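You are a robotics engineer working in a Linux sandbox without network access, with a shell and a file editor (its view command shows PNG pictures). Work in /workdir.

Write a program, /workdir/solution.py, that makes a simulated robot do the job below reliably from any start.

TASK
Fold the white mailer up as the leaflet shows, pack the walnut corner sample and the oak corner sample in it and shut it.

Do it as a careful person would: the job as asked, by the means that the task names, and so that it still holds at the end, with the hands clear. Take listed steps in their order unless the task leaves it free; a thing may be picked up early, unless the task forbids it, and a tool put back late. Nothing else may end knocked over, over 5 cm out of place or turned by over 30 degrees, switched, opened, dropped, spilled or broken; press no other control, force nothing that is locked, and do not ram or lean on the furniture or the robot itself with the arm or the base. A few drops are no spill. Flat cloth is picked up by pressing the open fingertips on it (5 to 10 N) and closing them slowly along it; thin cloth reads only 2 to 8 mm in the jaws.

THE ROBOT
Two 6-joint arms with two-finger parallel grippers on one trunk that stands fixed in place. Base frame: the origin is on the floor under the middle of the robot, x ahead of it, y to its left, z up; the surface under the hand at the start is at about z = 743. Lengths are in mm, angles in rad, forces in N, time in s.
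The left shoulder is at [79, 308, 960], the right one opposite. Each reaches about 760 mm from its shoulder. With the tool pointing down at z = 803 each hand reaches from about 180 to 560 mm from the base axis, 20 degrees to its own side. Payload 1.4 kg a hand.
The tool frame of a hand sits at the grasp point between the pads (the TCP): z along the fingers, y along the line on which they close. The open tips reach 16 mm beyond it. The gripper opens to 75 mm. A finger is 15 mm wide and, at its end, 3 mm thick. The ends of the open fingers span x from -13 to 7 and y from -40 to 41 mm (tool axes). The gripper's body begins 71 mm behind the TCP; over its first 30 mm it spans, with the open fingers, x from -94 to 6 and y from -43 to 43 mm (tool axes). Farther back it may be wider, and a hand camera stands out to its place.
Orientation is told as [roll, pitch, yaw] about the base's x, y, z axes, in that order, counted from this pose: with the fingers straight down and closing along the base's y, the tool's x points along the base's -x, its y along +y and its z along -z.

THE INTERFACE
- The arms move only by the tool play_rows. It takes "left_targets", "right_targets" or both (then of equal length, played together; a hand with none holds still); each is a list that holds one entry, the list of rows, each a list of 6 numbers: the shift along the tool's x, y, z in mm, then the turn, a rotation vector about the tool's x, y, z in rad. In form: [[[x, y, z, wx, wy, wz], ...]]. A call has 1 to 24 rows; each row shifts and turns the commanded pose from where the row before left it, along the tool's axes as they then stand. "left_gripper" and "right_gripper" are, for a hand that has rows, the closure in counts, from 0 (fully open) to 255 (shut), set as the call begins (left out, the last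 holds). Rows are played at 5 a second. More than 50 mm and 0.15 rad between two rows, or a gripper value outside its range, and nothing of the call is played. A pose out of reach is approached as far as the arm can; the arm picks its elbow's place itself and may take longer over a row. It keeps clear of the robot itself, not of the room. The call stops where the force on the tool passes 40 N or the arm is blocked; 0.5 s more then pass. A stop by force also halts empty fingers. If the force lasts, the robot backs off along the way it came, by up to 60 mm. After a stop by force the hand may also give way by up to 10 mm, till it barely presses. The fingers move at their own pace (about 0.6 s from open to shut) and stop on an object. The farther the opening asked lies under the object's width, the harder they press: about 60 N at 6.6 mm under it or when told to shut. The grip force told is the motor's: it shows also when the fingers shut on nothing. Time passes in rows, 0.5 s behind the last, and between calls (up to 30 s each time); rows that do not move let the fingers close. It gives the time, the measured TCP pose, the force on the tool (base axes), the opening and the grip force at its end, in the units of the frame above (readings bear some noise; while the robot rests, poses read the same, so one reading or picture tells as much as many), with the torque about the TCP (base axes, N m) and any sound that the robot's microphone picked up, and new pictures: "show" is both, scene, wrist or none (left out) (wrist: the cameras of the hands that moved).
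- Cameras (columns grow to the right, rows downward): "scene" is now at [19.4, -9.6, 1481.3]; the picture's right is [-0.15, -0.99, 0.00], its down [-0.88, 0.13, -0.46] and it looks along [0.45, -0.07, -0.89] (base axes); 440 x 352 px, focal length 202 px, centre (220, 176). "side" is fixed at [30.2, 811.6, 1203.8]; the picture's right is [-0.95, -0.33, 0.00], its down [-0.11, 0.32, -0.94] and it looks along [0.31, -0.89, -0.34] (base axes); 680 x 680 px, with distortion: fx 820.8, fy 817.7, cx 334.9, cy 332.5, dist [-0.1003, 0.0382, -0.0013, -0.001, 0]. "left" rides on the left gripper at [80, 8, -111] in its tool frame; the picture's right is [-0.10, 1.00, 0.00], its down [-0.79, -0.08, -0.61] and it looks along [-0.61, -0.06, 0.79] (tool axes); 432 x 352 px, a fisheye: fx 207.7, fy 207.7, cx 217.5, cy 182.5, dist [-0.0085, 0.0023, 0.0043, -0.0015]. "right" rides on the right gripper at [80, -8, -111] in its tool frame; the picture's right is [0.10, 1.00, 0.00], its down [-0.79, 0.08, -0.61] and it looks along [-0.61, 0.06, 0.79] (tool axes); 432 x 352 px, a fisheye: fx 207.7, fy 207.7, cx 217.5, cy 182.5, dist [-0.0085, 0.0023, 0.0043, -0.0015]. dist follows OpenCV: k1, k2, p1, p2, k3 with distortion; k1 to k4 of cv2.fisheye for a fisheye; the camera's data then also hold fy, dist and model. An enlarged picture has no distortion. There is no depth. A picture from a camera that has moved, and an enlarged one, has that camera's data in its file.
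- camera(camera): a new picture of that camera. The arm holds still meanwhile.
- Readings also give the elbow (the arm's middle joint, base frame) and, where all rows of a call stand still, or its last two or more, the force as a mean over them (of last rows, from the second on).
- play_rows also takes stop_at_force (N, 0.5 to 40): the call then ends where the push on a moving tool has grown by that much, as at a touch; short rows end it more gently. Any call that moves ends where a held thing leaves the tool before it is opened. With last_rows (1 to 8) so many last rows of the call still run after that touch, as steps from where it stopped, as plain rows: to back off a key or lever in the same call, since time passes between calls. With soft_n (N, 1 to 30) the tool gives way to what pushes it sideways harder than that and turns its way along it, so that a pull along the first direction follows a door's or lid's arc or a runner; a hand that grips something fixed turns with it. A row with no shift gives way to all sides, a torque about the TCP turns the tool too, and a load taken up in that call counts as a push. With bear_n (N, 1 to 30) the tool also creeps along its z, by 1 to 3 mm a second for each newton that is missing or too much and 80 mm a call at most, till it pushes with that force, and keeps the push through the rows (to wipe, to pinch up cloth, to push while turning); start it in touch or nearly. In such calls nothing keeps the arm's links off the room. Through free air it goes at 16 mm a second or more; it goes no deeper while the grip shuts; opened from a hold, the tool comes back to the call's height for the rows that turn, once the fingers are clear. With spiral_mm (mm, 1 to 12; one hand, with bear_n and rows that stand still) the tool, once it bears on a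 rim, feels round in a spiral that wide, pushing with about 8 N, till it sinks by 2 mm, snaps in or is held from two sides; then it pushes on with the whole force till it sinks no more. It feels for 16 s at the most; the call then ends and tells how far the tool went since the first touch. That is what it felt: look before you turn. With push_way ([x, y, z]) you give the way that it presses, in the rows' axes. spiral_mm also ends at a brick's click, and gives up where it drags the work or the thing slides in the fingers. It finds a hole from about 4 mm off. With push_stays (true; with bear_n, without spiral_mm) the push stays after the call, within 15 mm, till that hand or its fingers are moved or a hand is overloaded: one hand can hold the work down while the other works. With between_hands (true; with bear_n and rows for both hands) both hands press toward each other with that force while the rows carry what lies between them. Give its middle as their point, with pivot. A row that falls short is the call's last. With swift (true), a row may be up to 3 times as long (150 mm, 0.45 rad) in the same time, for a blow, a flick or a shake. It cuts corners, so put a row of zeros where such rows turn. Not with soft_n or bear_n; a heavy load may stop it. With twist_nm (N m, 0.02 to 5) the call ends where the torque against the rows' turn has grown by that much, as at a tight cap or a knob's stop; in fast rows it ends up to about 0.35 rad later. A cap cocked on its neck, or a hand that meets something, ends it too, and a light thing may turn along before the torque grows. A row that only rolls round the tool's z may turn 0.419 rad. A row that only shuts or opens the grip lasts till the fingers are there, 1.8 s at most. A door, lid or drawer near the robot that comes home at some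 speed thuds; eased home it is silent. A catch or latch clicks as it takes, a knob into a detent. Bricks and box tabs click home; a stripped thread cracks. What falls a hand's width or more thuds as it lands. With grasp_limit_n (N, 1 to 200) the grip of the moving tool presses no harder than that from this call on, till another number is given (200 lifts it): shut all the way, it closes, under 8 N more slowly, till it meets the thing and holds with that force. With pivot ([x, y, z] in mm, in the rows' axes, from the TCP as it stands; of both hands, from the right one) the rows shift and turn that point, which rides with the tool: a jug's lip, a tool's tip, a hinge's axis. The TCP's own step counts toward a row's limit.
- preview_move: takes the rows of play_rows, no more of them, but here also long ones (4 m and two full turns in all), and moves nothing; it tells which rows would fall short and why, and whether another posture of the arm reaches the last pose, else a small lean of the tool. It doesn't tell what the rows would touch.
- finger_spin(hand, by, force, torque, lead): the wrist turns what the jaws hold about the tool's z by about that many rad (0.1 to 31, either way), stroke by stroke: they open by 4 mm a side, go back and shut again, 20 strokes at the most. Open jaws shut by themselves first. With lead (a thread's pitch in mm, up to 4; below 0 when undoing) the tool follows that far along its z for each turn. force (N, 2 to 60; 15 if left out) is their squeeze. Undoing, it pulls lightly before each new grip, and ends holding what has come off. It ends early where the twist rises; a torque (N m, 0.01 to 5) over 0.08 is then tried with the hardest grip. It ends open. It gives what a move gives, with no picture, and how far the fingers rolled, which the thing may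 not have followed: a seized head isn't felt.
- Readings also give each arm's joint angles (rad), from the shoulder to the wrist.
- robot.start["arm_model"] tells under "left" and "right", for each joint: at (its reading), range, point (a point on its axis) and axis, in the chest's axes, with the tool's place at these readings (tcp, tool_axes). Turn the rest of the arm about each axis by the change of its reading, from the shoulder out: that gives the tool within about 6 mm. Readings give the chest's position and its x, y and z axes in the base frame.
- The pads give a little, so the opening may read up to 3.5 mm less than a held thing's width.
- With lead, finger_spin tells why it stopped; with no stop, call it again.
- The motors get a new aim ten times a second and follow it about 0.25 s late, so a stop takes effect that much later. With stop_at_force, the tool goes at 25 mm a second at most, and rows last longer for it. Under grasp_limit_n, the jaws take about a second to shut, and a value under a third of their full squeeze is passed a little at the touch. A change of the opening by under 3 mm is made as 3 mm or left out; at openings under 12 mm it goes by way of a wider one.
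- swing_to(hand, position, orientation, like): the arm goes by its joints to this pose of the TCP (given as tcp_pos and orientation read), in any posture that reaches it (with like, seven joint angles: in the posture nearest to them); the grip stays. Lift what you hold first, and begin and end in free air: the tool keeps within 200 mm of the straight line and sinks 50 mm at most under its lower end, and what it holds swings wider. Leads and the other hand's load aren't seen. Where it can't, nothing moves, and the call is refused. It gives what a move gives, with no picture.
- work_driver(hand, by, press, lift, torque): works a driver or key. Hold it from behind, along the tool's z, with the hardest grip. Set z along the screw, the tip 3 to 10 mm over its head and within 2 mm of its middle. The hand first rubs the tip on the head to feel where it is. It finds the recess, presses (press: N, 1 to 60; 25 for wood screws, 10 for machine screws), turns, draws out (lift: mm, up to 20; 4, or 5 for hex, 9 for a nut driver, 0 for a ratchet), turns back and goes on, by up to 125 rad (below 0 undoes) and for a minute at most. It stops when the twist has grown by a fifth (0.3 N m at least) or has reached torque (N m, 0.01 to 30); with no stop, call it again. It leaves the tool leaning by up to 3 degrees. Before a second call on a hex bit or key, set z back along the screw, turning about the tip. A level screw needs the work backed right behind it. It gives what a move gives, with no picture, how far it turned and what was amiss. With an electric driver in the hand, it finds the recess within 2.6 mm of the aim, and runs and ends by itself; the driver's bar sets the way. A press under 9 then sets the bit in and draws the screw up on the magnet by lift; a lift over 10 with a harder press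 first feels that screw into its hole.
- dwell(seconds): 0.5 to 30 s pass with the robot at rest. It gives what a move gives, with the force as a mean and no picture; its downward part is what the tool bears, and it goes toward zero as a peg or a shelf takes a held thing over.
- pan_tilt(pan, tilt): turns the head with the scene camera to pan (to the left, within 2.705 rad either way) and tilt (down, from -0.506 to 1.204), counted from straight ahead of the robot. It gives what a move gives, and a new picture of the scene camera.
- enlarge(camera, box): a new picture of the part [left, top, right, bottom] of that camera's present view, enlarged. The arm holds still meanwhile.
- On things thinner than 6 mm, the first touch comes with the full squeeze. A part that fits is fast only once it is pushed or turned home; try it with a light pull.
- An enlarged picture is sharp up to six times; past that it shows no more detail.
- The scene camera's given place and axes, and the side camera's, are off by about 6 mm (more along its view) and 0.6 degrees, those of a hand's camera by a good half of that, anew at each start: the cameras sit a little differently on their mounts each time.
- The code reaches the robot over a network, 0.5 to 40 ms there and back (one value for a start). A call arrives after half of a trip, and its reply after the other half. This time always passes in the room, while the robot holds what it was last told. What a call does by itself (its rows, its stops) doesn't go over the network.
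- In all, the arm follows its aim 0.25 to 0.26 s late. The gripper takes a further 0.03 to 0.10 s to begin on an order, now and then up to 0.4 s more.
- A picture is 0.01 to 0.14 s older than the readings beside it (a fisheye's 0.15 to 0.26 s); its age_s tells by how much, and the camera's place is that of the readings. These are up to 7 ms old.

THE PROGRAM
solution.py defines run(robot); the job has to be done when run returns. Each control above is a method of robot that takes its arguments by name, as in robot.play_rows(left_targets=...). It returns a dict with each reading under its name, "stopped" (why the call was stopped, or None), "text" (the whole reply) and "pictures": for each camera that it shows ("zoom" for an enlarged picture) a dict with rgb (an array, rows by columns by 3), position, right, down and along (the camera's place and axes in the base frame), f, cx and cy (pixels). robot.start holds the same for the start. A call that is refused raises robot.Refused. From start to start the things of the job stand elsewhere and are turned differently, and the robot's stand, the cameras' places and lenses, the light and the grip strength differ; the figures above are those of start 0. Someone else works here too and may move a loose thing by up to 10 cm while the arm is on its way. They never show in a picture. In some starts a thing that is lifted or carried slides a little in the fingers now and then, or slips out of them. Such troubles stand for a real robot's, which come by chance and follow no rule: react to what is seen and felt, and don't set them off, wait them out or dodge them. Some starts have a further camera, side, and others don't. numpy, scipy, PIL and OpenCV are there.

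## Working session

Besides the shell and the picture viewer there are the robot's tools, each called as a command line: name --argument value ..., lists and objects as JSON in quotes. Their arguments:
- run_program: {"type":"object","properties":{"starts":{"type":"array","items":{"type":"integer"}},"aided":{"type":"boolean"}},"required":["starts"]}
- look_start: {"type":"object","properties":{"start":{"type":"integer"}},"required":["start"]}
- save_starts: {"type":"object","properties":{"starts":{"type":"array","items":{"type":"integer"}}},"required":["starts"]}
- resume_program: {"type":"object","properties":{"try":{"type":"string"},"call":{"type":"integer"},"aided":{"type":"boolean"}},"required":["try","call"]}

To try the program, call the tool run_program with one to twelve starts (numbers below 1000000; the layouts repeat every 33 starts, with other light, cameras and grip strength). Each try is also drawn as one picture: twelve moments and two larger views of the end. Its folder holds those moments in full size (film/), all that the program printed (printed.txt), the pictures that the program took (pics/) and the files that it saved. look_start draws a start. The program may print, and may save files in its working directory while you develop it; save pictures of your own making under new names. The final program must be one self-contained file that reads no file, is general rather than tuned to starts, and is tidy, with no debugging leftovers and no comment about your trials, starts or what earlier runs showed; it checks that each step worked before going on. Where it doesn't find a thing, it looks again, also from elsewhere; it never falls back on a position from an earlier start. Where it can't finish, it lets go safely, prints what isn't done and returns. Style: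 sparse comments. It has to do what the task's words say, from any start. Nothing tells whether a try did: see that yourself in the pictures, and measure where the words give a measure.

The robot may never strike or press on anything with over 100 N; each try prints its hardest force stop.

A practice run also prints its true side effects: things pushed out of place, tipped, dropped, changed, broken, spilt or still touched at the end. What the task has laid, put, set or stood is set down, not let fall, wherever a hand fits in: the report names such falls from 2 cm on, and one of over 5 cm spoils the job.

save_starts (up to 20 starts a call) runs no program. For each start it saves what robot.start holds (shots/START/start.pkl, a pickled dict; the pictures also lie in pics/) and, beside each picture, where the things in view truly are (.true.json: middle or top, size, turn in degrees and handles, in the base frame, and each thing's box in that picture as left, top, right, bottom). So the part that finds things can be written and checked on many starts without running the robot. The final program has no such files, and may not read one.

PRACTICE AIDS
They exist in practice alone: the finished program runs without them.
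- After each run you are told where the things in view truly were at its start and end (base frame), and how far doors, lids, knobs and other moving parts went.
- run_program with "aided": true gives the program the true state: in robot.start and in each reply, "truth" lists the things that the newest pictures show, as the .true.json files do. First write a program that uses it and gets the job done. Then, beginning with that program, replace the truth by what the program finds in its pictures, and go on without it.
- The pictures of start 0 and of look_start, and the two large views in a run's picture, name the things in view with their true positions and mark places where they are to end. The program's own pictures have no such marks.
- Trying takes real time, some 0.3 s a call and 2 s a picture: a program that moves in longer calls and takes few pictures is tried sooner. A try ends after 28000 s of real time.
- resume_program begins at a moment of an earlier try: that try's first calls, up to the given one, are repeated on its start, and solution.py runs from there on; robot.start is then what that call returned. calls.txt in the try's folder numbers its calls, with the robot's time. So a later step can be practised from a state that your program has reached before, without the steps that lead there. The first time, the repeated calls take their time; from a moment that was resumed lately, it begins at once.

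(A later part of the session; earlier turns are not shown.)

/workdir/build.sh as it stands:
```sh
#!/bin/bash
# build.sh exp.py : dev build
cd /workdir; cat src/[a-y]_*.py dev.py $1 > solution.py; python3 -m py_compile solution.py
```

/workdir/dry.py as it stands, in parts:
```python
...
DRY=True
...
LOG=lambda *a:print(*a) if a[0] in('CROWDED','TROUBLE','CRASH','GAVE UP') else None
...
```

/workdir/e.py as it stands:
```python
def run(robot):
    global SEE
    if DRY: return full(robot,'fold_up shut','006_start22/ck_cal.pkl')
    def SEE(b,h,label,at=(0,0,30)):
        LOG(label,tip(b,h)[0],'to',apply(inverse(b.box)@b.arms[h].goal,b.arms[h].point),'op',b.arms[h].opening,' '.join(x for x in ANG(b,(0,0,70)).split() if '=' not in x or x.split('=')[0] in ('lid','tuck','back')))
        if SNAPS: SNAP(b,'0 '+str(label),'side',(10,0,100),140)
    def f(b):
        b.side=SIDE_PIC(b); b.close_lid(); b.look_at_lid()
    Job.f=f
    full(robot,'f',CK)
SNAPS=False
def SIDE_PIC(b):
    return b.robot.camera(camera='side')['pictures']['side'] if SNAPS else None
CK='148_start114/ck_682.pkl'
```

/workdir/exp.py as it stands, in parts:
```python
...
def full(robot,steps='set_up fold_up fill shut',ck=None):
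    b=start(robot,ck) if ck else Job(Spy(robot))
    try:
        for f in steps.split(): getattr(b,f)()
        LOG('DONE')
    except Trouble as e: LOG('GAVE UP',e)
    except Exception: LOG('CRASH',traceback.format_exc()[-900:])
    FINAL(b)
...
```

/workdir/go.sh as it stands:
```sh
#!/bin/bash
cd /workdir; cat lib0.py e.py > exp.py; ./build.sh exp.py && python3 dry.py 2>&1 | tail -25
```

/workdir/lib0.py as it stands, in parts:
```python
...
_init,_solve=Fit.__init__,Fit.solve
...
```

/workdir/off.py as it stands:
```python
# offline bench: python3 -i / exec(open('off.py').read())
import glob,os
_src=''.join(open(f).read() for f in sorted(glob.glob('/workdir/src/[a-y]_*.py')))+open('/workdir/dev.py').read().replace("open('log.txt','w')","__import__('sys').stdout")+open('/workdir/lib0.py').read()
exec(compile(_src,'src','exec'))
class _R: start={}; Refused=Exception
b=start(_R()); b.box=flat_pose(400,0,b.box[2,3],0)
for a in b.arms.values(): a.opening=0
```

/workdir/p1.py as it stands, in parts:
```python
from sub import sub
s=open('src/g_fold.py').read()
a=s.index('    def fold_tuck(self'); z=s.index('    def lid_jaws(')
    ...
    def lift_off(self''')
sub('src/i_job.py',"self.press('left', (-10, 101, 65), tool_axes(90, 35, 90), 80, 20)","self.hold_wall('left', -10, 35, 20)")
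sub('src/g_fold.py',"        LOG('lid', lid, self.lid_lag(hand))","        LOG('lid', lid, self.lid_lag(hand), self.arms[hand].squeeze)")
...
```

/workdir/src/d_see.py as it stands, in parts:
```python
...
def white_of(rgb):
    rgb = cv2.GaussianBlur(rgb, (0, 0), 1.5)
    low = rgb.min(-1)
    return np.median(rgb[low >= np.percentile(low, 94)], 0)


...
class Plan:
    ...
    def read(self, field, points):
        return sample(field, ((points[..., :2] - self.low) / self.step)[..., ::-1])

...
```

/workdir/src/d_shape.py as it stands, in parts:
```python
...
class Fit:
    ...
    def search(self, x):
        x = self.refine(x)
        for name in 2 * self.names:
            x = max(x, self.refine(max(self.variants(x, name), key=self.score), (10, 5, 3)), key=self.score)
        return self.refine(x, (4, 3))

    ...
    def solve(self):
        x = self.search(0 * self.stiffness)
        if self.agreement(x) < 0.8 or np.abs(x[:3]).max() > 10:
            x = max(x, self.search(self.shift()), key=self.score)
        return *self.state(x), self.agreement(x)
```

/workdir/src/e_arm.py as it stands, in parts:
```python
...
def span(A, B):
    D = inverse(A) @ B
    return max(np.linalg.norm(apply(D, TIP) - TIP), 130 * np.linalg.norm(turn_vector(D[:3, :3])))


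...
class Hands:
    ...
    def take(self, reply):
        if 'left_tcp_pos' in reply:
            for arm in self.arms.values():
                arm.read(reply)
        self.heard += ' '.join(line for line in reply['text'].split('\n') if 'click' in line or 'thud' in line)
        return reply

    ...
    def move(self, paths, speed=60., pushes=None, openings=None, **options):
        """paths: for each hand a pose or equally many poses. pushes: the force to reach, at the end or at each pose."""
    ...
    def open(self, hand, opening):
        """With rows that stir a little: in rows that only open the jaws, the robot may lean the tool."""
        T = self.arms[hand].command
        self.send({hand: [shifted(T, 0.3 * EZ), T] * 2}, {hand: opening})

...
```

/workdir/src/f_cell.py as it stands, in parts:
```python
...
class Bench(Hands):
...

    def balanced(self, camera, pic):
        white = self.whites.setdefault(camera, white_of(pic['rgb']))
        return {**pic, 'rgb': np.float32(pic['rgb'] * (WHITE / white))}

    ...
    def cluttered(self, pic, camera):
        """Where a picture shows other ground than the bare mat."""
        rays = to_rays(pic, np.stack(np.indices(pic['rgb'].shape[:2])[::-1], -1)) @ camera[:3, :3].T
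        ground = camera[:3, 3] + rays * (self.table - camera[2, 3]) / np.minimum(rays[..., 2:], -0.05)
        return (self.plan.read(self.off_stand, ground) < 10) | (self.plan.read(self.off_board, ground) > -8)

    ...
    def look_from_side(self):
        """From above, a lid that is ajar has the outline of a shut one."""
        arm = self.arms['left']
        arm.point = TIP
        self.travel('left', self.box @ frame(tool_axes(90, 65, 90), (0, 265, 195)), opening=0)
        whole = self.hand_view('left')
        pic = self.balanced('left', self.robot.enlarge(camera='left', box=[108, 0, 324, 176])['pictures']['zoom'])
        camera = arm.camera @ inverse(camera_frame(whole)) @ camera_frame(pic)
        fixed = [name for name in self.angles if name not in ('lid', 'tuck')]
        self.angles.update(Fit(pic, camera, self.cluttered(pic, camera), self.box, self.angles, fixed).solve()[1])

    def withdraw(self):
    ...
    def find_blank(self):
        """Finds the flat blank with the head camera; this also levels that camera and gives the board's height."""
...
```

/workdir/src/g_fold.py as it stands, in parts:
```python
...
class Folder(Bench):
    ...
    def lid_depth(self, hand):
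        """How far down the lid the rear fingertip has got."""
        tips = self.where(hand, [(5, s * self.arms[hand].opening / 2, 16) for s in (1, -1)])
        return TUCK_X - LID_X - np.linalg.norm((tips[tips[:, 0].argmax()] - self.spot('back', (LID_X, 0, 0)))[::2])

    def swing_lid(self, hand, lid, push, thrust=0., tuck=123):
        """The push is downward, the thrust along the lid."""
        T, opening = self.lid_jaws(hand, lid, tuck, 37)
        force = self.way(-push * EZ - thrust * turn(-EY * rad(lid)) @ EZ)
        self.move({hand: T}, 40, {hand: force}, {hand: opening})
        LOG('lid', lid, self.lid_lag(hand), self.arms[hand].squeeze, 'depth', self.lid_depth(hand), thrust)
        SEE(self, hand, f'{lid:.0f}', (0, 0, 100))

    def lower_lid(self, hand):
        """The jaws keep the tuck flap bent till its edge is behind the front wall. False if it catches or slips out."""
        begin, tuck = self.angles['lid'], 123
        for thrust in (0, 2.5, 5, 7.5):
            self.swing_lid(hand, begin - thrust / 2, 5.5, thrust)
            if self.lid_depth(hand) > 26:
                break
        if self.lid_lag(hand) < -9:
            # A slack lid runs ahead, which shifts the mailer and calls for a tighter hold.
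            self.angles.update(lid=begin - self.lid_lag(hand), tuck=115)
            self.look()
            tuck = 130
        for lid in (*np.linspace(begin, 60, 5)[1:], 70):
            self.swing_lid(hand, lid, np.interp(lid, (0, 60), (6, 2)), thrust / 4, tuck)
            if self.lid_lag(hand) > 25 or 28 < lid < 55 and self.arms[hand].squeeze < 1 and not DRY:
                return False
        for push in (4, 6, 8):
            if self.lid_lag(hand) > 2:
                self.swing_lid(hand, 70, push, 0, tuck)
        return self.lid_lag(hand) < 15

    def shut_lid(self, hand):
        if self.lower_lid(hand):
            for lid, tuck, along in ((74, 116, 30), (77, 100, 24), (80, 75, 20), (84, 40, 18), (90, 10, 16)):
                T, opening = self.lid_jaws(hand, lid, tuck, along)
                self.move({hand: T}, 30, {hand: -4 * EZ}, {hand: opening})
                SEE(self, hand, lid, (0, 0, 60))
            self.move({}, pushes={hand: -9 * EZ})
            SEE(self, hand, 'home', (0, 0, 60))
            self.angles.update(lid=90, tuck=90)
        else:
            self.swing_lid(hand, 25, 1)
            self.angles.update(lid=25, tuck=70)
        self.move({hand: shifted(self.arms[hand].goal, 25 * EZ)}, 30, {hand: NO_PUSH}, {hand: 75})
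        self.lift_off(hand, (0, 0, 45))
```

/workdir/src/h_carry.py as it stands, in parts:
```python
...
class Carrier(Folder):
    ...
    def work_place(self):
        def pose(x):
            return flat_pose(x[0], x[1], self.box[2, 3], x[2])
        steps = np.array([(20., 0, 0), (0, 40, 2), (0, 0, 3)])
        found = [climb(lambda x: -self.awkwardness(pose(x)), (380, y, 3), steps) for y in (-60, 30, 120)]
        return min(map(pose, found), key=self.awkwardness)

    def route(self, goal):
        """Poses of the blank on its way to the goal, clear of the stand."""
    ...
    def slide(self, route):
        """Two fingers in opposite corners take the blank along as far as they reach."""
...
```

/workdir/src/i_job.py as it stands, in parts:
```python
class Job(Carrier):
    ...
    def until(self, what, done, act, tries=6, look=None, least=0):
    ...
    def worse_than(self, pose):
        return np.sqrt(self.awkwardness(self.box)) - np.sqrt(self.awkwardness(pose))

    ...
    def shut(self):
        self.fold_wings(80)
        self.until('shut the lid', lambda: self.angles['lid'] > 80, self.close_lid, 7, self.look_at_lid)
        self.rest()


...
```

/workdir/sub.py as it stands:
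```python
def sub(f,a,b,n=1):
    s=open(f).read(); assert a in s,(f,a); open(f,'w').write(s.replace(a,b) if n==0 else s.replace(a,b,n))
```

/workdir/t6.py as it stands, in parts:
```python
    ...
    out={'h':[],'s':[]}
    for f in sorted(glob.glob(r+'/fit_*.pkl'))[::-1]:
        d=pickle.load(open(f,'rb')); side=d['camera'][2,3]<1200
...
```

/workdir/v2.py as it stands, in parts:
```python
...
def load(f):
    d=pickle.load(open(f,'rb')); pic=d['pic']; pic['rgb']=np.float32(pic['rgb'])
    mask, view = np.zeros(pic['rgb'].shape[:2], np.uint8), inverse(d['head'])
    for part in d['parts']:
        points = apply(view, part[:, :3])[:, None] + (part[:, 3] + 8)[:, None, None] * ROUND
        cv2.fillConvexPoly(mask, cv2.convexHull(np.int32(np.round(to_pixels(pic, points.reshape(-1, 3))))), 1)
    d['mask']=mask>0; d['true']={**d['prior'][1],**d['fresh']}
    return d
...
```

```bash
cd /workdir && cat > t8.py <<'E'
exec(open('off.py').read())
from multiprocessing import Pool
def job(f):
    d=pickle.load(open(f,'rb'))
    if d['camera'][2,3]>1200: return
    rgb=np.float32(d['pic']['rgb']); out=[]
    for k in (0,1):
        pic={**d['pic'],'rgb':rgb*np.float32(WHITE/white_of(rgb)) if k else rgb}
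        pose,ang=d['prior']; fixed=[n for n in ang if n not in('lid','tuck')]
        P,A,q=_solve(Fit(pic,d['camera'],d['unknown'],pose,ang,fixed)); out.append('%3.0f/%3.0f q%.0f'%(A['lid'],A['tuck'],100*q))
    return f[5:].replace('start','').replace('/fit',''),'prior %.0f'%ang['lid'],*out,'true',d['fresh'].get('lid'),d['fresh'].get('tuck')
fs=[f for r in sorted(glob.glob('runs/1[345][0-9]_start*')) for f in sorted(glob.glob(r+'/fit_*.pkl'))[-12:]]
with Pool(6) as p:
    for r in p.map(job,fs):
        if r: print(*r)
E
python3 t8.py
```

```text
130_19_1062.pkl prior 28  29/ 69 q96  29/ 68 q96 true 28.8 69.6
130_19_1084.pkl prior 17  17/ 67 q92  17/ 67 q91 true 17.4 66.3
130_19_1110.pkl prior -0   0/ 55 q93   0/ 55 q92 true 0.4 55.0
130_19_1174.pkl prior 59  83/ 82 q94  83/ 82 q93 true 84.1 94.0
131_19_0947.pkl prior 7   8/ 65 q94   8/ 65 q93 true 6.5 65.9
131_19_0970.pkl prior 6   7/ 65 q94   7/ 65 q93 true 5.6 65.9
131_19_1019.pkl prior 7   7/ 66 q92   7/ 66 q91 true 6.5 66.8
131_19_1081.pkl prior 88  85/ 81 q95  85/ 81 q94 true 91.5 88.1
132_19_1254.pkl prior 13  14/ 67 q89  14/ 67 q88 true 13.0 66.6
132_19_1276.pkl prior 13  14/ 67 q90  14/ 67 q89 true 12.6 66.6
132_19_1325.pkl prior 13  14/ 67 q89  14/ 67 q88 true 13.0 66.6
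133_19_0963.pkl prior 88  86/ 84 q95  85/ 83 q94 true 91.5 88.1
134_0_0750.pkl prior 87  86/ 81 q95  86/ 89 q95 true 91.5 88.1
134_1_0703.pkl prior 87  86/ 83 q94  87/ 89 q95 true 91.5 88.1
134_19_0874.pkl prior 89  85/ 81 q93  85/ 81 q92 true 91.5 88.1
134_2_0672.pkl prior 88  85/ 81 q93  86/ 81 q95 true 91.5 88.1
134_21_0866.pkl prior 89  86/ 81 q95  86/ 81 q95 true 91.5 88.1
134_23_0858.pkl prior 88  86/ 81 q94  85/ 82 q93 true 91.5 88.1
134_3_0724.pkl prior 87  85/ 81 q94  84/ 81 q93 true 91.5 88.0
138_10_0700.pkl prior 87  84/ 81 q92  85/ 81 q94 true 91.5 88.1
138_27_0766.pkl prior 87  84/ 81 q92  85/ 82 q95 true 91.5 88.1
138_4_0739.pkl prior 88  85/ 82 q92  85/ 82 q94 true 91.5 88.1
138_5_0695.pkl prior 88  84/ 82 q91  85/ 82 q92 true 91.5 88.1
138_7_0804.pkl prior 17  16/ 71 q88  16/ 71 q87 true 15.1 69.4
138_7_0836.pkl prior 16  17/ 67 q90  17/ 68 q88 true 15.0 69.5
138_7_0861.pkl prior -0  -2/ 62 q93  -2/ 62 q91 true -1.4 58.8
138_7_0909.pkl prior 86  85/ 81 q93  85/ 81 q93 true 91.5 88.1
138_8_0760.pkl prior 87  86/ 86 q96  85/ 81 q94 true 91.5 88.1
146_45_0702.pkl prior 87  85/ 82 q94  85/ 82 q93 true 91.4 88.1
146_46_0732.pkl prior 88  85/ 80 q94  86/ 80 q94 true 91.5 88.1
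146_50_0795.pkl prior 64  87/ 80 q94  86/ 80 q95 true 90.9 88.7
146_53_0638.pkl prior 62  85/ 81 q92  85/ 81 q94 true 91.5 88.1
146_55_0723.pkl prior 88  85/ 83 q93  85/ 86 q95 true 91.2 88.3
146_57_0712.pkl prior 87  85/ 82 q95  85/ 82 q94 true 91.5 88.1
146_59_0740.pkl prior 87  85/ 81 q94  86/ 90 q95 true 91.4 88.1
146_61_0722.pkl prior 88  86/ 80 q94  87/ 89 q93 true 91.5 88.1
146_62_0713.pkl prior 87  84/ 82 q89  84/ 81 q92 true 91.5 88.1
146_63_0710.pkl prior 86  85/ 82 q94  85/ 82 q94 true 91.5 88.1
146_64_0716.pkl prior 86  85/ 82 q94  85/ 82 q95 true 91.5 88.1
146_65_0712.pkl prior 89  87/ 79 q95  85/ 80 q93 true 91.5 88.1
148_114_0733.pkl prior 88  54/ 48 q89  55/ 49 q93 true 53.6 49.4
148_114_0761.pkl prior -0  -3/ 43 q91  -4/ 43 q94 true -3.0 45.5
148_114_0791.pkl prior -3  -4/ 46 q91  -4/ 46 q95 true -2.8 45.5
148_114_0846.pkl prior 88  84/ 82 q93  85/ 81 q94 true 91.5 88.1
148_122_0847.pkl prior 52  85/ 81 q92  86/ 80 q96 true 90.5 89.1
148_122_0870.pkl prior 53  84/ 82 q91  86/ 81 q95 true 90.1 89.5
148_122_0894.pkl prior 51  85/ 81 q92  86/ 80 q95 true 89.8 89.7
148_122_0918.pkl prior 53  85/ 81 q92  86/ 80 q95 true 89.6 90.0
150_114_0767.pkl prior 88  55/ 48 q90  55/ 49 q91 true 53.8 49.6
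151_114_0754.pkl prior 89  84/ 81 q94  84/ 81 q94 true 84.1 94.8
153_114_0754.pkl prior 88  85/ 81 q92  84/ 81 q91 true 89.8 89.8
154_114_0755.pkl prior 90  85/ 79 q92  84/ 79 q92 true 91.5 88.1
```

```bash
cd /workdir && python3 - <<'E'
from sub import sub
sub('src/g_fold.py','''        for thrust in (0, 2.5, 5, 7.5):
            self.swing_lid(hand, begin - thrust / 2, 5.5, thrust)
            if self.lid_depth(hand) > 26:''','''        for thrust in (0, 1.3, 2.6, 4, 6):
            self.swing_lid(hand, begin - thrust / 2, 5.5, thrust)
            if self.lid_depth(hand) > 24:''')
sub('src/g_fold.py','''            self.move({}, pushes={hand: -9 * EZ})
            SEE(self, hand, 'home', (0, 0, 60))
''','''            self.move({}, pushes={hand: -9 * EZ})
            self.robot.dwell(seconds=20)
            SEE(self, hand, 'home', (0, 0, 60))
''')
sub('src/f_cell.py','''        pic = self.balanced('left', self.robot.enlarge(camera='left', box=[108, 0, 324, 176])['pictures']['zoom'])
''','''        pic = self.balanced('lid', self.robot.enlarge(camera='left', box=[108, 0, 324, 176])['pictures']['zoom'])
''')
sub('src/f_cell.py','''        self.angles.update(Fit(pic, camera, self.cluttered(pic, camera), self.box, self.angles, fixed).solve()[1])
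''','''        _, angles, agreement = Fit(pic, camera, self.cluttered(pic, camera), self.box, self.angles, fixed).solve()
        if agreement > 0.6:
            self.angles.update(angles)
''')
sub('src/f_cell.py','''    def balanced(self, camera, pic):
        white = self.whites.setdefault(camera, white_of(pic['rgb']))''','''    def balanced(self, view, pic):
        white = self.whites.setdefault(view, white_of(pic['rgb']))''')
sub('src/i_job.py',"self.angles['lid'] > 80, self.close_lid","self.angles['lid'] > 78, self.close_lid")
E
awk '/STAGE loosen/{exit} 1' runs/148_start122/log.txt | grep -v "sample \[" | cut -c1-200; awk '$4!="play_rows" && $1>130{printf "%s:%s ", $1, substr($4,1,3)}' runs/147_start122/calls.txt; ls runs/147_start122/pics | grep png | sort -n | awk -F_ '$1>=130' | tr '\n' ' '
```

```text
[10] blank [434.9 -98.3 751.5] 105.6 0.93 273
[30] cal left [0.9 1.  1.3 1.  1.2 0.9 0.7 1.  0.9 1.7] [ -1.7   2.5  -6.    3.2 -15.1  -2.8  -1.9   3.9  -3.2  61.4  -7.5  -0.2  -1.   -0.4  -1.6   1.3  -3.4  -1.7   0.1   5.    4.   -9.1]
[51] cal right [0.8 1.1 1.2 1.1 0.9 0.7 0.5 1.  1.2 0.8] [ -1.6   5.6   1.4  -2.1 -22.5   2.4   1.7  12.1   6.7  36.3 -21.1 -44.9  -3.3  -2.5  -1.8  -2.5  -6.3  -3.3   0.7   1.    0.4   0. ]
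[55] goal [387.5  -5. ] 2.75 0.01 961.1
[55] STAGE put the samples aside
[55] shift left [613.4 258.3] [410.  -29.5] 31.31
[64] picked 27.0 [ 12.7 -25.2   1. ] 2.97
[83] STAGE put the samples aside
[83] shift right [409.5 -27. ] [ 330. -470.] 35.93
[92] picked 27.2 [ 10.  -27.4  -0.6] 1.78
[108] STAGE slide the mailer within reach
[108] slide 16 38 [ 1. -1.  0.]
[136] blank [433.7 -29.5 751. ] 70.01 0.9 286
[136] STAGE slide the mailer within reach
[136] slide 26 26 [1. 1. 0.]
[166] blank [359.9  19.  747.6] 16.88 0.9 280
[166] STAGE slide the mailer within reach
[166] slide 8 8 [-1.  1.  0.]
[191] blank [397.6  -9.  747.3] -0.16 0.88 256
[211] cal left [1.6 1.  1.2 0.8 1.  0.7 0.5 1.  0.9 0.9] [  1.6   6.   -2.2   4.  -11.7  -2.5  -1.8   1.8   8.7  47.6  -9.    0.7  -0.8  -0.9  -0.7   2.7  -2.9  -1.8   0.5   0.9   0.1   0. ]
[232] cal right [0.7 0.6 0.8 0.6 1.2 1.4 0.6 0.6 0.7 1.2] [  1.    5.1  -2.7  -0.6 -21.4   3.6   2.5   9.5  12.7  33.  -19.8 -44.6  -3.1  -2.3  -2.2  -2.3  -7.5  -4.    1.7   0.2  -0.1   0. ]
[234] look (1,-0,0) q95
132:pan 133:dwe 134:cam 135:enl 136:enl 137:enl 138:enl 140:enl 153:swi 155:swi 156:pan 157:dwe 158:cam 159:enl 160:enl 161:enl 162:enl 164:enl 168:enl 181:pan 182:dwe 183:cam 184:enl 185:enl 186:enl 187:enl 189:enl 203:swi 205:swi 206:pan 207:dwe 208:cam 209:enl 210:enl 211:enl 212:enl 214:enl 226:swi 228:swi 229:pan 230:dwe 231:cam 232:enl 233:enl 234:enl 235:enl 237:enl 241:enl 254:pan 255:dwe 256:cam 257:enl 258:enl 259:enl 260:enl 262:enl 266:enl 279:pan 280:dwe 281:cam 282:enl 283:enl 284:enl 285:enl 287:enl 291:enl 300:swi 302:swi 303:pan 304:dwe 305:cam 306:enl 307:enl 308:enl 309:enl 131_scene.png 132_zoom.png 133_zoom.png 135_zoom.png 141_zoom.png 158_scene.png 160_scene.png 161_zoom.png 162_zoom.png 163_zoom.png 164_zoom.png 166_zoom.png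 184_scene.png 186_scene.png 187_zoom.png 188_zoom.png 189_zoom.png 190_zoom.png 192_zoom.png 197_zoom.png 211_scene.png 213_scene.png 214_zoom.png 215_zoom.png 216_zoom.png 217_zoom.png 219_zoom.png 238_scene.png 240_scene.png 241_zoom.png 242_zoom.png 243_zoom.png 244_zoom.png 246_zoom.png 262_scene.png 264_scene.png 265_zoom.png 266_zoom.png 267_zoom.png 268_zoom.png 270_zoom.png 274_zoom.png 288_scene.png 290_scene.png 291_zoom.png 292_zoom.png 293_zoom.png 294_zoom.png 296_zoom.png 300_zoom.png 314_scene.png 316_scene.png 317_zoom.png 318_zoom.png 319_zoom.png 320_zoom.png 322_zoom.png 326_zoom.png 339_scene.png 341_scene.png 342_zoom.png 343_zoom.png 344_zoom.png 345_zoom.png 
```

```bash
cd /workdir && sed -n 250,400p src/e_arm.py | awk '/def (travel|swing|way_to|crowding|within_row_limits|[a-z_]*)\(/{g=($0 !~ /def (move|send|settle|grip|open|miss|take)\(/)} g'; cat > e_slide.py <<'E'
def run(robot):
    if DRY: return full(robot,'fold_up shut','006_start22/ck_cal.pkl')
    def f(b):
        b.take(robot.start)
        for h,a in b.arms.items():
            LOG(h,span(a.command,a.raw))
        b.find_blank()
        goal=b.work_place()
        b.until('slide',lambda:b.worse_than(goal)<.8,lambda:b.slide(b.route(goal)),N,b.find_blank)
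    Job.f=f
    full(robot,'f',CK)
N=3
CK='148_start122/ck_136.pkl'
E
cp e_slide.py e.py; ./go.sh | tail -1
```

```text
    def within_row_limits(self, poses):
        fine = {hand: [self.arms[hand].command] for hand in poses}
        for group in zip(*poses.values()):
            starts = [fine[hand][-1] for hand in poses]
            steps = [inverse(A) @ B for A, B in zip(starts, group)]
            n = 1 + int(max(max(np.linalg.norm(D[:3, 3]) / 48, np.linalg.norm(turn_vector(D[:3, :3])) / 0.145)
                            for D in steps))
            for hand, A, B in zip(poses, starts, group):
                fine[hand] += [blend(A, B, (i + 1) / n, np.zeros(3)) for i in range(n)]
        return fine

    def renew_command(self, hand):
        """A row that fell short leaves the command unknown; a swing on the spot sets it anew."""
        arm = self.arms[hand]
        angles = Rotation.from_matrix(arm.command[:3, :3] @ DOWN).as_euler('xyz')
        with suppress(self.robot.Refused):
            self.take(self.robot.swing_to(hand=hand, position=arm.command[:3, 3].tolist(), orientation=angles.tolist()))
            self.astray.discard(hand)

    def obstacles(self):
        return np.zeros((1, 3))

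    def crowding(self, hand, poses, opening, things):
        """How much a path comes too near to the things, the other arm and the arm's own limits."""
        arm, other = self.arms[hand], self.arms[OTHER[hand]]
        skin, beside, total = np.r_[hand_skin(opening), self.load], other.balls(other.goal), 0.
        for T in poses:
            balls = arm.balls(T, opening)
            body = np.r_[np.c_[apply(T, skin), np.zeros(len(skin))], balls[9:]]
            free = (things.query(body[:, :3], distance_upper_bound=60)[0] - body[:, 3]).min()
            room = self.room(hand, T, opening)
            total += max(0, 14 - free) ** 2 + max(0, 32 - gap(balls, beside)) ** 2 + 4 * max(0, 4 - room) ** 2
        return total

    def travel(self, hand, B, over=0., opening=None, speed=200., check=None):
        """Through free air: up to the height `over`, across by the clearest of several detours, and down."""
        arm, things = self.arms[hand], cKDTree(self.obstacles())
        A, opening = arm.goal, arm.opening if opening is None else opening
        B = self.reachable(hand, B)
        if arm.push.any():
            self.move({}, pushes={hand: NO_PUSH})
        A1, B1 = (self.reachable(hand, shifted(T, EZ * max(0., over - apply(T, TIP)[2]))) for T in (A, B))
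        detours = itertools.product((0, -30, -70, 40), SIDE[hand] * vec(0, 60, 140), (0, 40, 100))
        options = []
        for detour in sorted(detours, key=np.linalg.norm):
            A2, B2 = shifted(A1, detour), shifted(B1, detour)
            ja, jb = arm.joints_for(A2)[0], arm.joints_for(B2)[0]
            across = []
            for t in np.linspace(0, 1, 7):
                T = arm.pose_at(ja + t * (jb - ja))
                straight = frame(T[:3, :3], (1 - t) * A2[:3, 3] + t * B2[:3, 3])
                across.append(straight if arm.joints_for(straight)[1] > 0 else T)
            for path in ([A1, *across[1:-1], B1], [A1, *across, B1]):
                cost = self.crowding(hand, divided(path, 18), min(opening, arm.opening), things)
                options.append((cost + 0.3 * np.linalg.norm(detour), path))
            if min(cost for cost, _ in options) < 0.3 * np.linalg.norm(detour) + 10:
                break
        cost, path = min(options, key=lambda o: o[0])
        if cost > 150: LOG('CROWDED', hand, cost, [f.name for f in traceback.extract_stack()[-4:-1]])
        if span(A, A1) > 1:
            self.move({hand: A1}, speed / 2)
        narrower = {hand: opening} if opening < arm.opening - 3 else None
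        self.move({hand: path[1:]}, speed, openings=narrower, grasp_limit_n=200)
        if hand in self.astray:
            self.renew_command(hand)
        if opening > arm.opening + 3:
            self.open(hand, opening)
        if check:
            check()
        if span(B1, B) > 1:
            self.move({hand: B}, speed / 2)


dry ok
```

resume_program --try "147_start122" --call 133 --aided true

```text
start 122: the program ran to its end; ended at 293 s after 61 calls; force stops 0; side effects: none; picture: runs/156_start122/film.png
truly, at the start (base frame, mm): white mailer middle [437.0, -105.0, 747.0], turned 16.0 degrees; walnut corner sample middle [615.0, 252.0, 756.0], turned -164.0 degrees; white mailer inside top [436.0, -101.0, 749.0], turned 16.0 degrees; oak corner sample middle [455.0, -456.0, 756.0], turned -176.0 degrees; shirt mount middle [370.0, 592.0, 745.0], turned -91.0 degrees; white mailer tuck flap middle [360.0, 172.0, 747.0], turned to -0.0 degrees (shut 90.0, open 0.0); white mailer left front ear middle [333.0, -235.0, 747.0], turned to -0.0 degrees (shut 90.0, open 0.0); white mailer lid middle [385.0, 82.0, 747.0], turned to 0.0 degrees (shut 90.0, open 0.0); white mailer left inner wall middle [235.0, -161.0, 747.0], turned to -0.0 degrees (shut 90.0, open 0.0); mailer leaflet middle [632.0, -459.0, 879.0], turned -88.0 degrees; white mailer left wall top middle [268.0, -152.0, 747.0], turned to -0.0 degrees (shut 90.0, open 0.0); white mailer right lid wing middle [500.0, 116.0, 747.0], turned to 0.0 degrees (shut 90.0, open 0.0); white mailer left lid wing middle [268.0, 51.0, 747.0], turned to 0.0 degrees (shut 90.0, open 0.0)
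truly, at the end (base frame, mm): white mailer middle [389.0, -6.0, 747.0], turned -90.0 degrees; walnut corner sample middle [302.0, -477.0, 756.0], turned -180.0 degrees; white mailer inside top [393.0, -6.0, 749.0], turned -90.0 degrees; oak corner sample middle [455.0, -456.0, 756.0], turned -176.0 degrees; white mailer left inner wall middle [389.0, 203.0, 747.0], turned to 0.0 degrees (shut 90.0, open 0.0); shirt mount middle [370.0, 592.0, 745.0], turned -91.0 degrees; white mailer left wall top middle [389.0, 169.0, 747.0], turned to 0.0 degrees (shut 90.0, open 0.0); white mailer left front ear middle [293.0, 129.0, 747.0], turned to 0.0 degrees (shut 90.0, open 0.0); white mailer left outer wall middle [389.0, 134.0, 747.0], turned to -0.0 degrees (shut 90.0, open 0.0); white mailer right inner wall middle [389.0, -215.0, 747.0], turned to 0.0 degrees (shut 90.0, open 0.0); white mailer left back ear middle [486.0, 128.0, 747.0], turned to 0.0 degrees (shut 90.0, open 0.0); mailer leaflet middle [632.0, -459.0, 879.0], turned -88.0 degrees; white mailer right wall top middle [389.0, -181.0, 747.0], turned to -0.0 degrees (shut 90.0, open 0.0)
truly, parts that move: white mailer tuck flap turns from 90 (shut) to 0 (open) degrees: -0 at the start, -0 to -0 on the way, 0 at the end; white mailer left front ear turns from 90 (shut) to 0 (open) degrees: -0 at the start, -0 to -0 on the way, 0 at the end; white mailer lid turns from 90 (shut) to 0 (open) degrees: 0 at the start, 0 to 0 on the way, 0 at the end; white mailer left inner wall turns from 90 (shut) to 0 (open) degrees: -0 at the start, -0 to 0.1 on the way, 0 at the end; white mailer left wall top turns from 90 (shut) to 0 (open) degrees: -0 at the start, -0.1 to -0 on the way, 0 at the end; white mailer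 right lid wing turns from 90 (shut) to 0 (open) degrees: 0 at the start, 0 to 0 on the way, 0 at the end; white mailer left lid wing turns from 90 (shut) to 0 (open) degrees: 0 at the start, 0 to 0 on the way, 0 at the end; white mailer left outer wall turns from 90 (shut) to 0 (open) degrees: 0 at the start, 0 to 0 on the way, -0 at the end
```

```bash
cd /workdir && D=$(ls -d runs/* | tail -1); grep -v SNAP $D/log.txt | cut -c1-260
```

```text
[136] left 6.66
[136] right 4.25
[143] blank [431.1 -23.6 750.9] 69.35 0.91 287
[143] STAGE slide
[143] slide 25 25 [-1.  1.  0.]
[150] TEXT right hand out of reach, approached as far as the arm can: row 2 (row 2: the arm would meet the other arm; short by 8.0 mm and 0.0 rad)
[150] TROUBLE a move was cut short ['<lambda>:2606', 'slide:2039', 'reach:1304', 'travel:960', 'move:884', '_spy_send:2564', 'send:851']
[152] TEXT left hand out of reach, approached as far as the arm can: row 1 (row 1: the arm would meet the other arm; short by 35.0 mm and 0.052 rad)
[168] blank [430.    5.9 750.1] 59.38 0.91 292
[168] STAGE slide
[168] slide 22 22 [-1.  1.  0.]
[197] blank [388.8   0.1 748. ] -0.04 0.87 263
[197] DONE
[197] FINAL left lid wing=0.0@0 tuck flap=0.0@0 lid=0.0@0 back wall=-0.0@0 right lid wing=0.0@0 wal@9 oak@9
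```

```bash
cd /workdir && wc -l src/*.py && grep -n "def \|^class " src/h_carry.py && cat go.sh && cat e_slide.py
```

```text
   121 src/a_kin.py
    41 src/b_cam.py
    99 src/c_box.py
   173 src/d_see.py
   130 src/d_shape.py
   398 src/e_arm.py
   295 src/f_cell.py
   495 src/g_fold.py
   322 src/h_carry.py
   297 src/i_job.py
  2371 total
9:def shoulder_distance(hand, place):
13:def pointing_down(hand, place):
21:def grasp(heading, lean, along=9., skew=0.):
28:def slot(heading):
33:class Carrier(Folder):
36:    def ease(self, hand, T, things=None):
44:    def things_beside(self, index):
50:    def grasps(self, index):
61:    def pick(self, hand, index, G):
79:    def check_hold(self, hand):
83:    def set_down(self, hand, T):
92:    def withdraw(self):
103:    def topple(self, index):
120:    def shift_sample(self, index, goals):
144:    def free_places(self, index, kept_clear):
156:    def in_the_way(self, kept_clear):
161:    def park(self, kept_clear):
174:    def in_tray(self, pose):
178:    def in_slot(self, pose):
181:    def pack(self):
186:        def best_hand(index, heading):
189:        def merit(index, heading):
217:    def awkwardness(self, pose):
230:    def work_place(self):
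231:        def pose(x):
237:    def route(self, goal):
250:    def peg(self, hand, pose, corner, off=0.):
257:    def catch_up(self, *hands):
259:        def harder(arm):
265:    def slide(self, route):
282:        def pegs(pose, off=0., up=0.):
301:    def drag(self, goal):
303:        def path(hand, flip, side):
#!/bin/bash
cd /workdir; cat lib0.py e.py > exp.py; ./build.sh exp.py && python3 dry.py 2>&1 | tail -25
def run(robot):
    if DRY: return full(robot,'fold_up shut','006_start22/ck_cal.pkl')
    def f(b):
        b.take(robot.start)
        for h,a in b.arms.items():
            LOG(h,span(a.command,a.raw))
        b.find_blank()
        goal=b.work_place()
        b.until('slide',lambda:b.worse_than(goal)<.8,lambda:b.slide(b.route(goal)),N,b.find_blank)
    Job.f=f
    full(robot,'f',CK)
N=3
CK='148_start122/ck_136.pkl'
```

```bash
cd /workdir && awk '/def slide/,/def [a-z_]*\(self.*#END/' src/h_carry.py | head -150
```

```text
    def slide(self, route):
        """Two fingers in opposite corners take the blank along as far as they reach."""
        clockwise, options = heading_of(inverse(route[0]) @ route[-1]) < 0, []
        for x, y in itertools.product((1, -1), repeat=2):
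            corners, count = {'left': vec(x, y, 0), 'right': vec(-x, -y, 0)}, 0
            for pose in route:
                pegs = {hand: self.peg(hand, pose, corners[hand]) for hand in SIDE}
                if (min(self.room(hand, T, 0) for hand, T in pegs.items()) < -12 or
                        gap(*(self.arms[hand].balls(T, 0) for hand, T in pegs.items())) < 35):
                    break
                count += 1
            options.append((count * (1 + 0.5 * ((x * y < 0) == clockwise)), count, corners))
        _, count, corners = max(options, key=lambda option: option[0])
        LOG('slide', count, len(route), corners['left'])
        if count < 2:
            raise Trouble('the mailer is out of reach')

        def pegs(pose, off=0., up=0.):
            return {hand: shifted(self.peg(hand, pose, corners[hand], off), up * EZ) for hand in SIDE}

        for hand, T in pegs(route[0], 13, 14).items():
            self.arms[hand].point = TIP
            self.reach(hand, T, 70, 0, 2.5)
        self.move(pegs(route[0], 13), 25)
        stations = [pegs(route[0], 13)] + [pegs(pose) for pose in route[:count]]
        paths = {hand: [station[hand] for station in stations] for hand in SIDE}
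        pushes = {hand: [2.5 * unit(apply(B, TIP) - apply(A, TIP) + 1e-3) - 4 * EZ for A, B in zip(path, path[1:])]
                  for hand, path in paths.items()}
        self.move({}, pushes={hand: pushes[hand][0] for hand in SIDE})
        self.move({hand: path[1:] for hand, path in paths.items()}, 45, pushes)
        self.catch_up(*SIDE)
        self.box = route[count - 1]
        self.move(pegs(self.box, 6, 2), 30, dict.fromkeys(SIDE, NO_PUSH))
        self.move(pegs(self.box, 8, 50), 80)
        self.rest()

    def drag(self, goal):
        """Brings the half-made mailer to the goal by its upright front wall."""
        def path(hand, flip, side):
            R = across(-EX, 90 - self.angles['front'], side, flip)
            G = frame(R, self.spot('front', (-110, 45 * SIDE[hand], 0)) - R @ TIP)
            return hand, [blend(self.box, goal, t, MIDDLE) @ G for t in np.linspace(0, 1, 5)]

        hand, poses = max((path(*way) for way in itertools.product(SIDE, (1, -1), (15, 0, 30))),
                          key=lambda option: min(20, *(self.room(option[0], T, 36) for T in option[1])))
        self.arms[hand].point = TIP
        self.reach(hand, backed(poses[0], 40), 110, 36, 3)
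        self.move({hand: poses[0]}, 50)
        self.settle(hand, within=2)
        self.grip(hand, 0, 12)
        self.move({hand: poses[1:]}, 50, {hand: [-2 * EZ] * 4})
        self.catch_up(hand)
        self.box = goal
        self.move({}, pushes={hand: NO_PUSH}, openings={hand: 36}, grasp_limit_n=200)
        self.move({hand: backed(poses[-1], 45)}, 60)
        self.rest(hand)
```

```bash
cd /workdir && sed -n 86,102p src/h_carry.py; sed -n 215,265p src/h_carry.py; grep -n "def \|^class " src/f_cell.py src/e_arm.py
```

```text
        self.move({hand: T}, 30)
        self.move({}, pushes={hand: -3 * EZ})
        self.load = NO_LOAD
        self.open(hand, 38)
        self.move({hand: shifted(T, 35 * EZ)}, 40, {hand: NO_PUSH})

    def withdraw(self):
        """A sample that is still in the jaws first goes back to where it was taken."""
        for _ in range(2):
            if len(self.load):
                with suppress(Trouble):
                    hand, T = self.taken
                    self.check_hold(hand)
                    self.travel(hand, shifted(T, 10 * EZ), self.table + 100, speed=150)
                    self.set_down(hand, T)
        super().withdraw()

        self.rest(hand)

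    def awkwardness(self, pose):
        """How ill a place of the blank suits the arms, the board and what stands on it."""
        (x, y), plan = pose[:2, 3], self.plan
        heading = heading_of(pose) - 3 - 0.05 * y
        borne = apply(pose, [(-75, 110, 0), (-75, -110, 0), (-25, 262, 0), (-25, -262, 0), (-110, 55, 0),
                             (300, 80, 0), (300, -80, 0)])
        overhang = max(0, *plan.read(self.off_board, borne))
        crowded = max(0, 18 - plan.read(self.off_stand, apply(pose, RIM)).min(),
                      -self.off_stand[plan.filled([apply(pose, HIGH_ZONE)]) > 0].min())
        beyond = max(0, 15 - plan.read(self.off_fence, apply(pose, FAR_LEFT)).min())
        ills = vec(x - 388, max(0, 355 - x), y, heading, overhang, crowded, beyond)
        return np.sum((ills / (25, 7, 70, 3.5, 6, 5, 10)) ** 2)

    def work_place(self):
        def pose(x):
            return flat_pose(x[0], x[1], self.box[2, 3], x[2])
        steps = np.array([(20., 0, 0), (0, 40, 2), (0, 0, 3)])
        found = [climb(lambda x: -self.awkwardness(pose(x)), (380, y, 3), steps) for y in (-60, 30, 120)]
        return min(map(pose, found), key=self.awkwardness)

    def route(self, goal):
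        """Poses of the blank on its way to the goal, clear of the stand."""
        routes = []
        for aside in itertools.product((0, -30, -60), (0, 40, 80, 120)):
            pivot = apply(goal, MIDDLE) + vec(*aside, 0)
            turning = [shifted(T, pivot - apply(T, MIDDLE)) for T in (self.box, goal)]
            for stations in ([self.box, goal], [self.box, *turning, goal]):
                poses = [blend(A, B, t, MIDDLE) for A, B in zip(stations, stations[1:]) for t in
                         np.linspace(0, 1, 2 + int(np.abs(apply(A, CORNERS) - apply(B, CORNERS)).max() / 15))[1:]]
                near = max(0, 12 - min(self.plan.read(self.off_stand, apply(T, RIM)).min() for T in poses))
                routes.append((len(poses) + 5 * near, [self.box] + poses))
        return min(routes, key=lambda route: route[0])[1]

    def peg(self, hand, pose, corner, off=0.):
        """The shut fingers in one of the blank's four hollow corners."""
        R = pointing_down(hand, apply(pose, corner * (72, 176, 0)))
        size = np.abs((pose[:3, :3].T @ R)[:, :2]) @ (7.5, 2.5)
        place = apply(pose, corner * (vec(64, 168.5, 0) + size + off) - HALF * EZ)
        return frame(R, place + 6 * np.hypot(*R[:2, 2]) * EZ - R @ TIP)

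    def catch_up(self, *hands):
        """Pushes on as far as hands that drag the mailer trail their aim."""
        def harder(arm):
            return arm.push + (apply(arm.goal, TIP) - apply(arm.pose, TIP)) * (0.1, 0.1, 0) + EZ / 2

        for _ in range(3):
            self.move({}, pushes={hand: harder(self.arms[hand]) for hand in hands})

    def slide(self, route):
src/f_cell.py:5:def rectangle(low, high):
src/f_cell.py:9:def apart(a, b):
src/f_cell.py:13:class Bench(Hands):
src/f_cell.py:16:    def __init__(self, robot):
src/f_cell.py:31:    def head(self):
src/f_cell.py:34:    def balanced(self, view, pic):
src/f_cell.py:38:    def overview(self):
src/f_cell.py:42:    def close_up(self, points, margin=8):
src/f_cell.py:51:    def hand_view(self, hand):
src/f_cell.py:58:    def hidden(self, pic, margin=8):
src/f_cell.py:67:    def cluttered(self, pic, camera):
src/f_cell.py:73:    def locked_creases(self):
src/f_cell.py:77:    def head_fit(self, pose, margin, fixed):
src/f_cell.py:81:    def check_place(self):
src/f_cell.py:90:    def look(self):
src/f_cell.py:105:    def look_from_side(self):
src/f_cell.py:118:    def withdraw(self):
src/f_cell.py:132:    def rest_pose(self, hand):
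src/f_cell.py:137:    def rest(self, *hands, ahead=0):
src/f_cell.py:144:    def obstacles(self):
src/f_cell.py:150:    def turn_head(self, pan):
src/f_cell.py:154:    def find_blank(self):
src/f_cell.py:175:    def blank_cover(self, pose):
src/f_cell.py:178:    def survey(self):
src/f_cell.py:211:    def find_samples(self):
src/f_cell.py:237:    def wood_near(self, pic, camera, pose, radius):
src/f_cell.py:241:    def lying_near(self, pic, camera, pose, radius=20):
src/f_cell.py:248:    def standing_near(self, pic, camera, pose):
src/f_cell.py:260:    def ground(self, sample_pose):
src/f_cell.py:265:    def calibration_poses(self, hand):
src/f_cell.py:280:    def calibrate(self, hand):
src/e_arm.py:14:def slab_distance(points):
src/e_arm.py:19:def gap(a, b):
src/e_arm.py:24:def span(A, B):
src/e_arm.py:29:def divided(path, step):
src/e_arm.py:34:def shortfall(reply):
src/e_arm.py:40:def hand_skin(opening):
src/e_arm.py:50:def arm_balls(hand, T, j, opening):
src/e_arm.py:60:class Arm:
src/e_arm.py:63:    def __init__(self, hand, reading):
src/e_arm.py:72:    def pose_in(self, reading):
src/e_arm.py:76:    def read(self, reading):
src/e_arm.py:85:    def base(self, errors):
src/e_arm.py:89:    def joint_errors(self, j, errors):
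src/e_arm.py:98:    def pose_at(self, j, errors=None):
src/e_arm.py:102:    def joints_for(self, T):
src/e_arm.py:112:    def pose(self):
src/e_arm.py:116:    def goal(self):
src/e_arm.py:120:    def camera(self):
src/e_arm.py:123:    def balls(self, T, opening=None):
src/e_arm.py:129:    def body_gap(self, j, opening=None):
src/e_arm.py:134:    def parts(self):
src/e_arm.py:144:    def calibrate(self, views):
src/e_arm.py:146:        def misses(errors):
src/e_arm.py:158:    def commanded(self):
src/e_arm.py:169:    def sliding_lag(self, way):
src/e_arm.py:172:    def step_to(self, T, push):
src/e_arm.py:181:    def learn_friction(self):
src/e_arm.py:186:    def trim(self):
src/e_arm.py:205:class Hands:
src/e_arm.py:208:    def __init__(self, robot):
src/e_arm.py:216:    def clearance(self, hand, T, opening=None):
src/e_arm.py:223:    def room(self, hand, T, opening=None):
src/e_arm.py:226:    def reachable(self, hand, T, any_posture=True):
src/e_arm.py:232:        def misses(j):
src/e_arm.py:246:    def take(self, reply):
src/e_arm.py:253:    def within_row_limits(self, poses):
src/e_arm.py:264:    def send(self, poses, openings=None, **options):
src/e_arm.py:293:    def renew_command(self, hand):
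src/e_arm.py:301:    def move(self, paths, speed=60., pushes=None, openings=None, **options):
src/e_arm.py:322:    def settle(self, *hands, within=1.5, tries=4):
src/e_arm.py:333:    def miss(self, hand):
src/e_arm.py:337:    def grip(self, hand, opening, force):
src/e_arm.py:340:    def open(self, hand, opening):
src/e_arm.py:345:    def obstacles(self):
src/e_arm.py:348:    def crowding(self, hand, poses, opening, things):
src/e_arm.py:360:    def travel(self, hand, B, over=0., opening=None, speed=200., check=None):
```

```bash
cd /workdir && python3 - <<'E'
import re
s=open('src/e_arm.py').read()+open('src/f_cell.py').read()
for n in ['balls','gap','travel','reach','room','rest']:
    m=re.search(r'\n( *)def '+n+r'\(.*?(?=\n\1def |\nclass |\ndef |\Z)',s,re.S)
    print(m.group(0) if m else n+' none')
E
```

```text
    def balls(self, T, opening=None):
        base = self.base(self.errors)
        T = inverse(base) @ T
        balls = arm_balls(self.hand, T, solve_joints(self.hand, T)[0], self.opening if opening is None else opening)
        return np.c_[apply(base, balls[:, :3]), balls[:, 3]]


def gap(a, b):
    """Least distance between two sets of balls."""
    return (np.linalg.norm(a[:, None, :3] - b[None, :, :3], axis=2) - a[:, None, 3] - b[None, :, 3]).min()



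    def travel(self, hand, B, over=0., opening=None, speed=200., check=None):
        """Through free air: up to the height `over`, across by the clearest of several detours, and down."""
        arm, things = self.arms[hand], cKDTree(self.obstacles())
        A, opening = arm.goal, arm.opening if opening is None else opening
        B = self.reachable(hand, B)
        if arm.push.any():
            self.move({}, pushes={hand: NO_PUSH})
        A1, B1 = (self.reachable(hand, shifted(T, EZ * max(0., over - apply(T, TIP)[2]))) for T in (A, B))
        detours = itertools.product((0, -30, -70, 40), SIDE[hand] * vec(0, 60, 140), (0, 40, 100))
        options = []
        for detour in sorted(detours, key=np.linalg.norm):
            A2, B2 = shifted(A1, detour), shifted(B1, detour)
            ja, jb = arm.joints_for(A2)[0], arm.joints_for(B2)[0]
            across = []
            for t in np.linspace(0, 1, 7):
                T = arm.pose_at(ja + t * (jb - ja))
                straight = frame(T[:3, :3], (1 - t) * A2[:3, 3] + t * B2[:3, 3])
                across.append(straight if arm.joints_for(straight)[1] > 0 else T)
            for path in ([A1, *across[1:-1], B1], [A1, *across, B1]):
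                cost = self.crowding(hand, divided(path, 18), min(opening, arm.opening), things)
                options.append((cost + 0.3 * np.linalg.norm(detour), path))
            if min(cost for cost, _ in options) < 0.3 * np.linalg.norm(detour) + 10:
                break
        cost, path = min(options, key=lambda o: o[0])
        if cost > 150: LOG('CROWDED', hand, cost, [f.name for f in traceback.extract_stack()[-4:-1]])
        if span(A, A1) > 1:
            self.move({hand: A1}, speed / 2)
        narrower = {hand: opening} if opening < arm.opening - 3 else None
        self.move({hand: path[1:]}, speed, openings=narrower, grasp_limit_n=200)
        if hand in self.astray:
            self.renew_command(hand)
        if opening > arm.opening + 3:
            self.open(hand, opening)
        if check:
            check()
        if span(B1, B) > 1:
            self.move({hand: B}, speed / 2)


ROUND = np.array([unit(vec(*v)) for v in itertools.product((-1, 0, 1), repeat=3) if any(v)])
SAMPLE_TOP = np.array([(x, y, 20.) for x in range(-40, 41, 8) for y in range(-40, 41, 8) if min(x, y) < -15])


reach none

    def room(self, hand, T, opening=None):
        return self.clearance(hand, T, opening).min()


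    def rest(self, *hands, ahead=0):
        for hand in hands or SIDE:
            T = shifted(self.rest_pose(hand), ahead * vec(1, -SIDE[hand], -0.3))
            if span(self.arms[hand].goal, T) > 5:
                self.arms[hand].point = TIP
                self.travel(hand, T)
```

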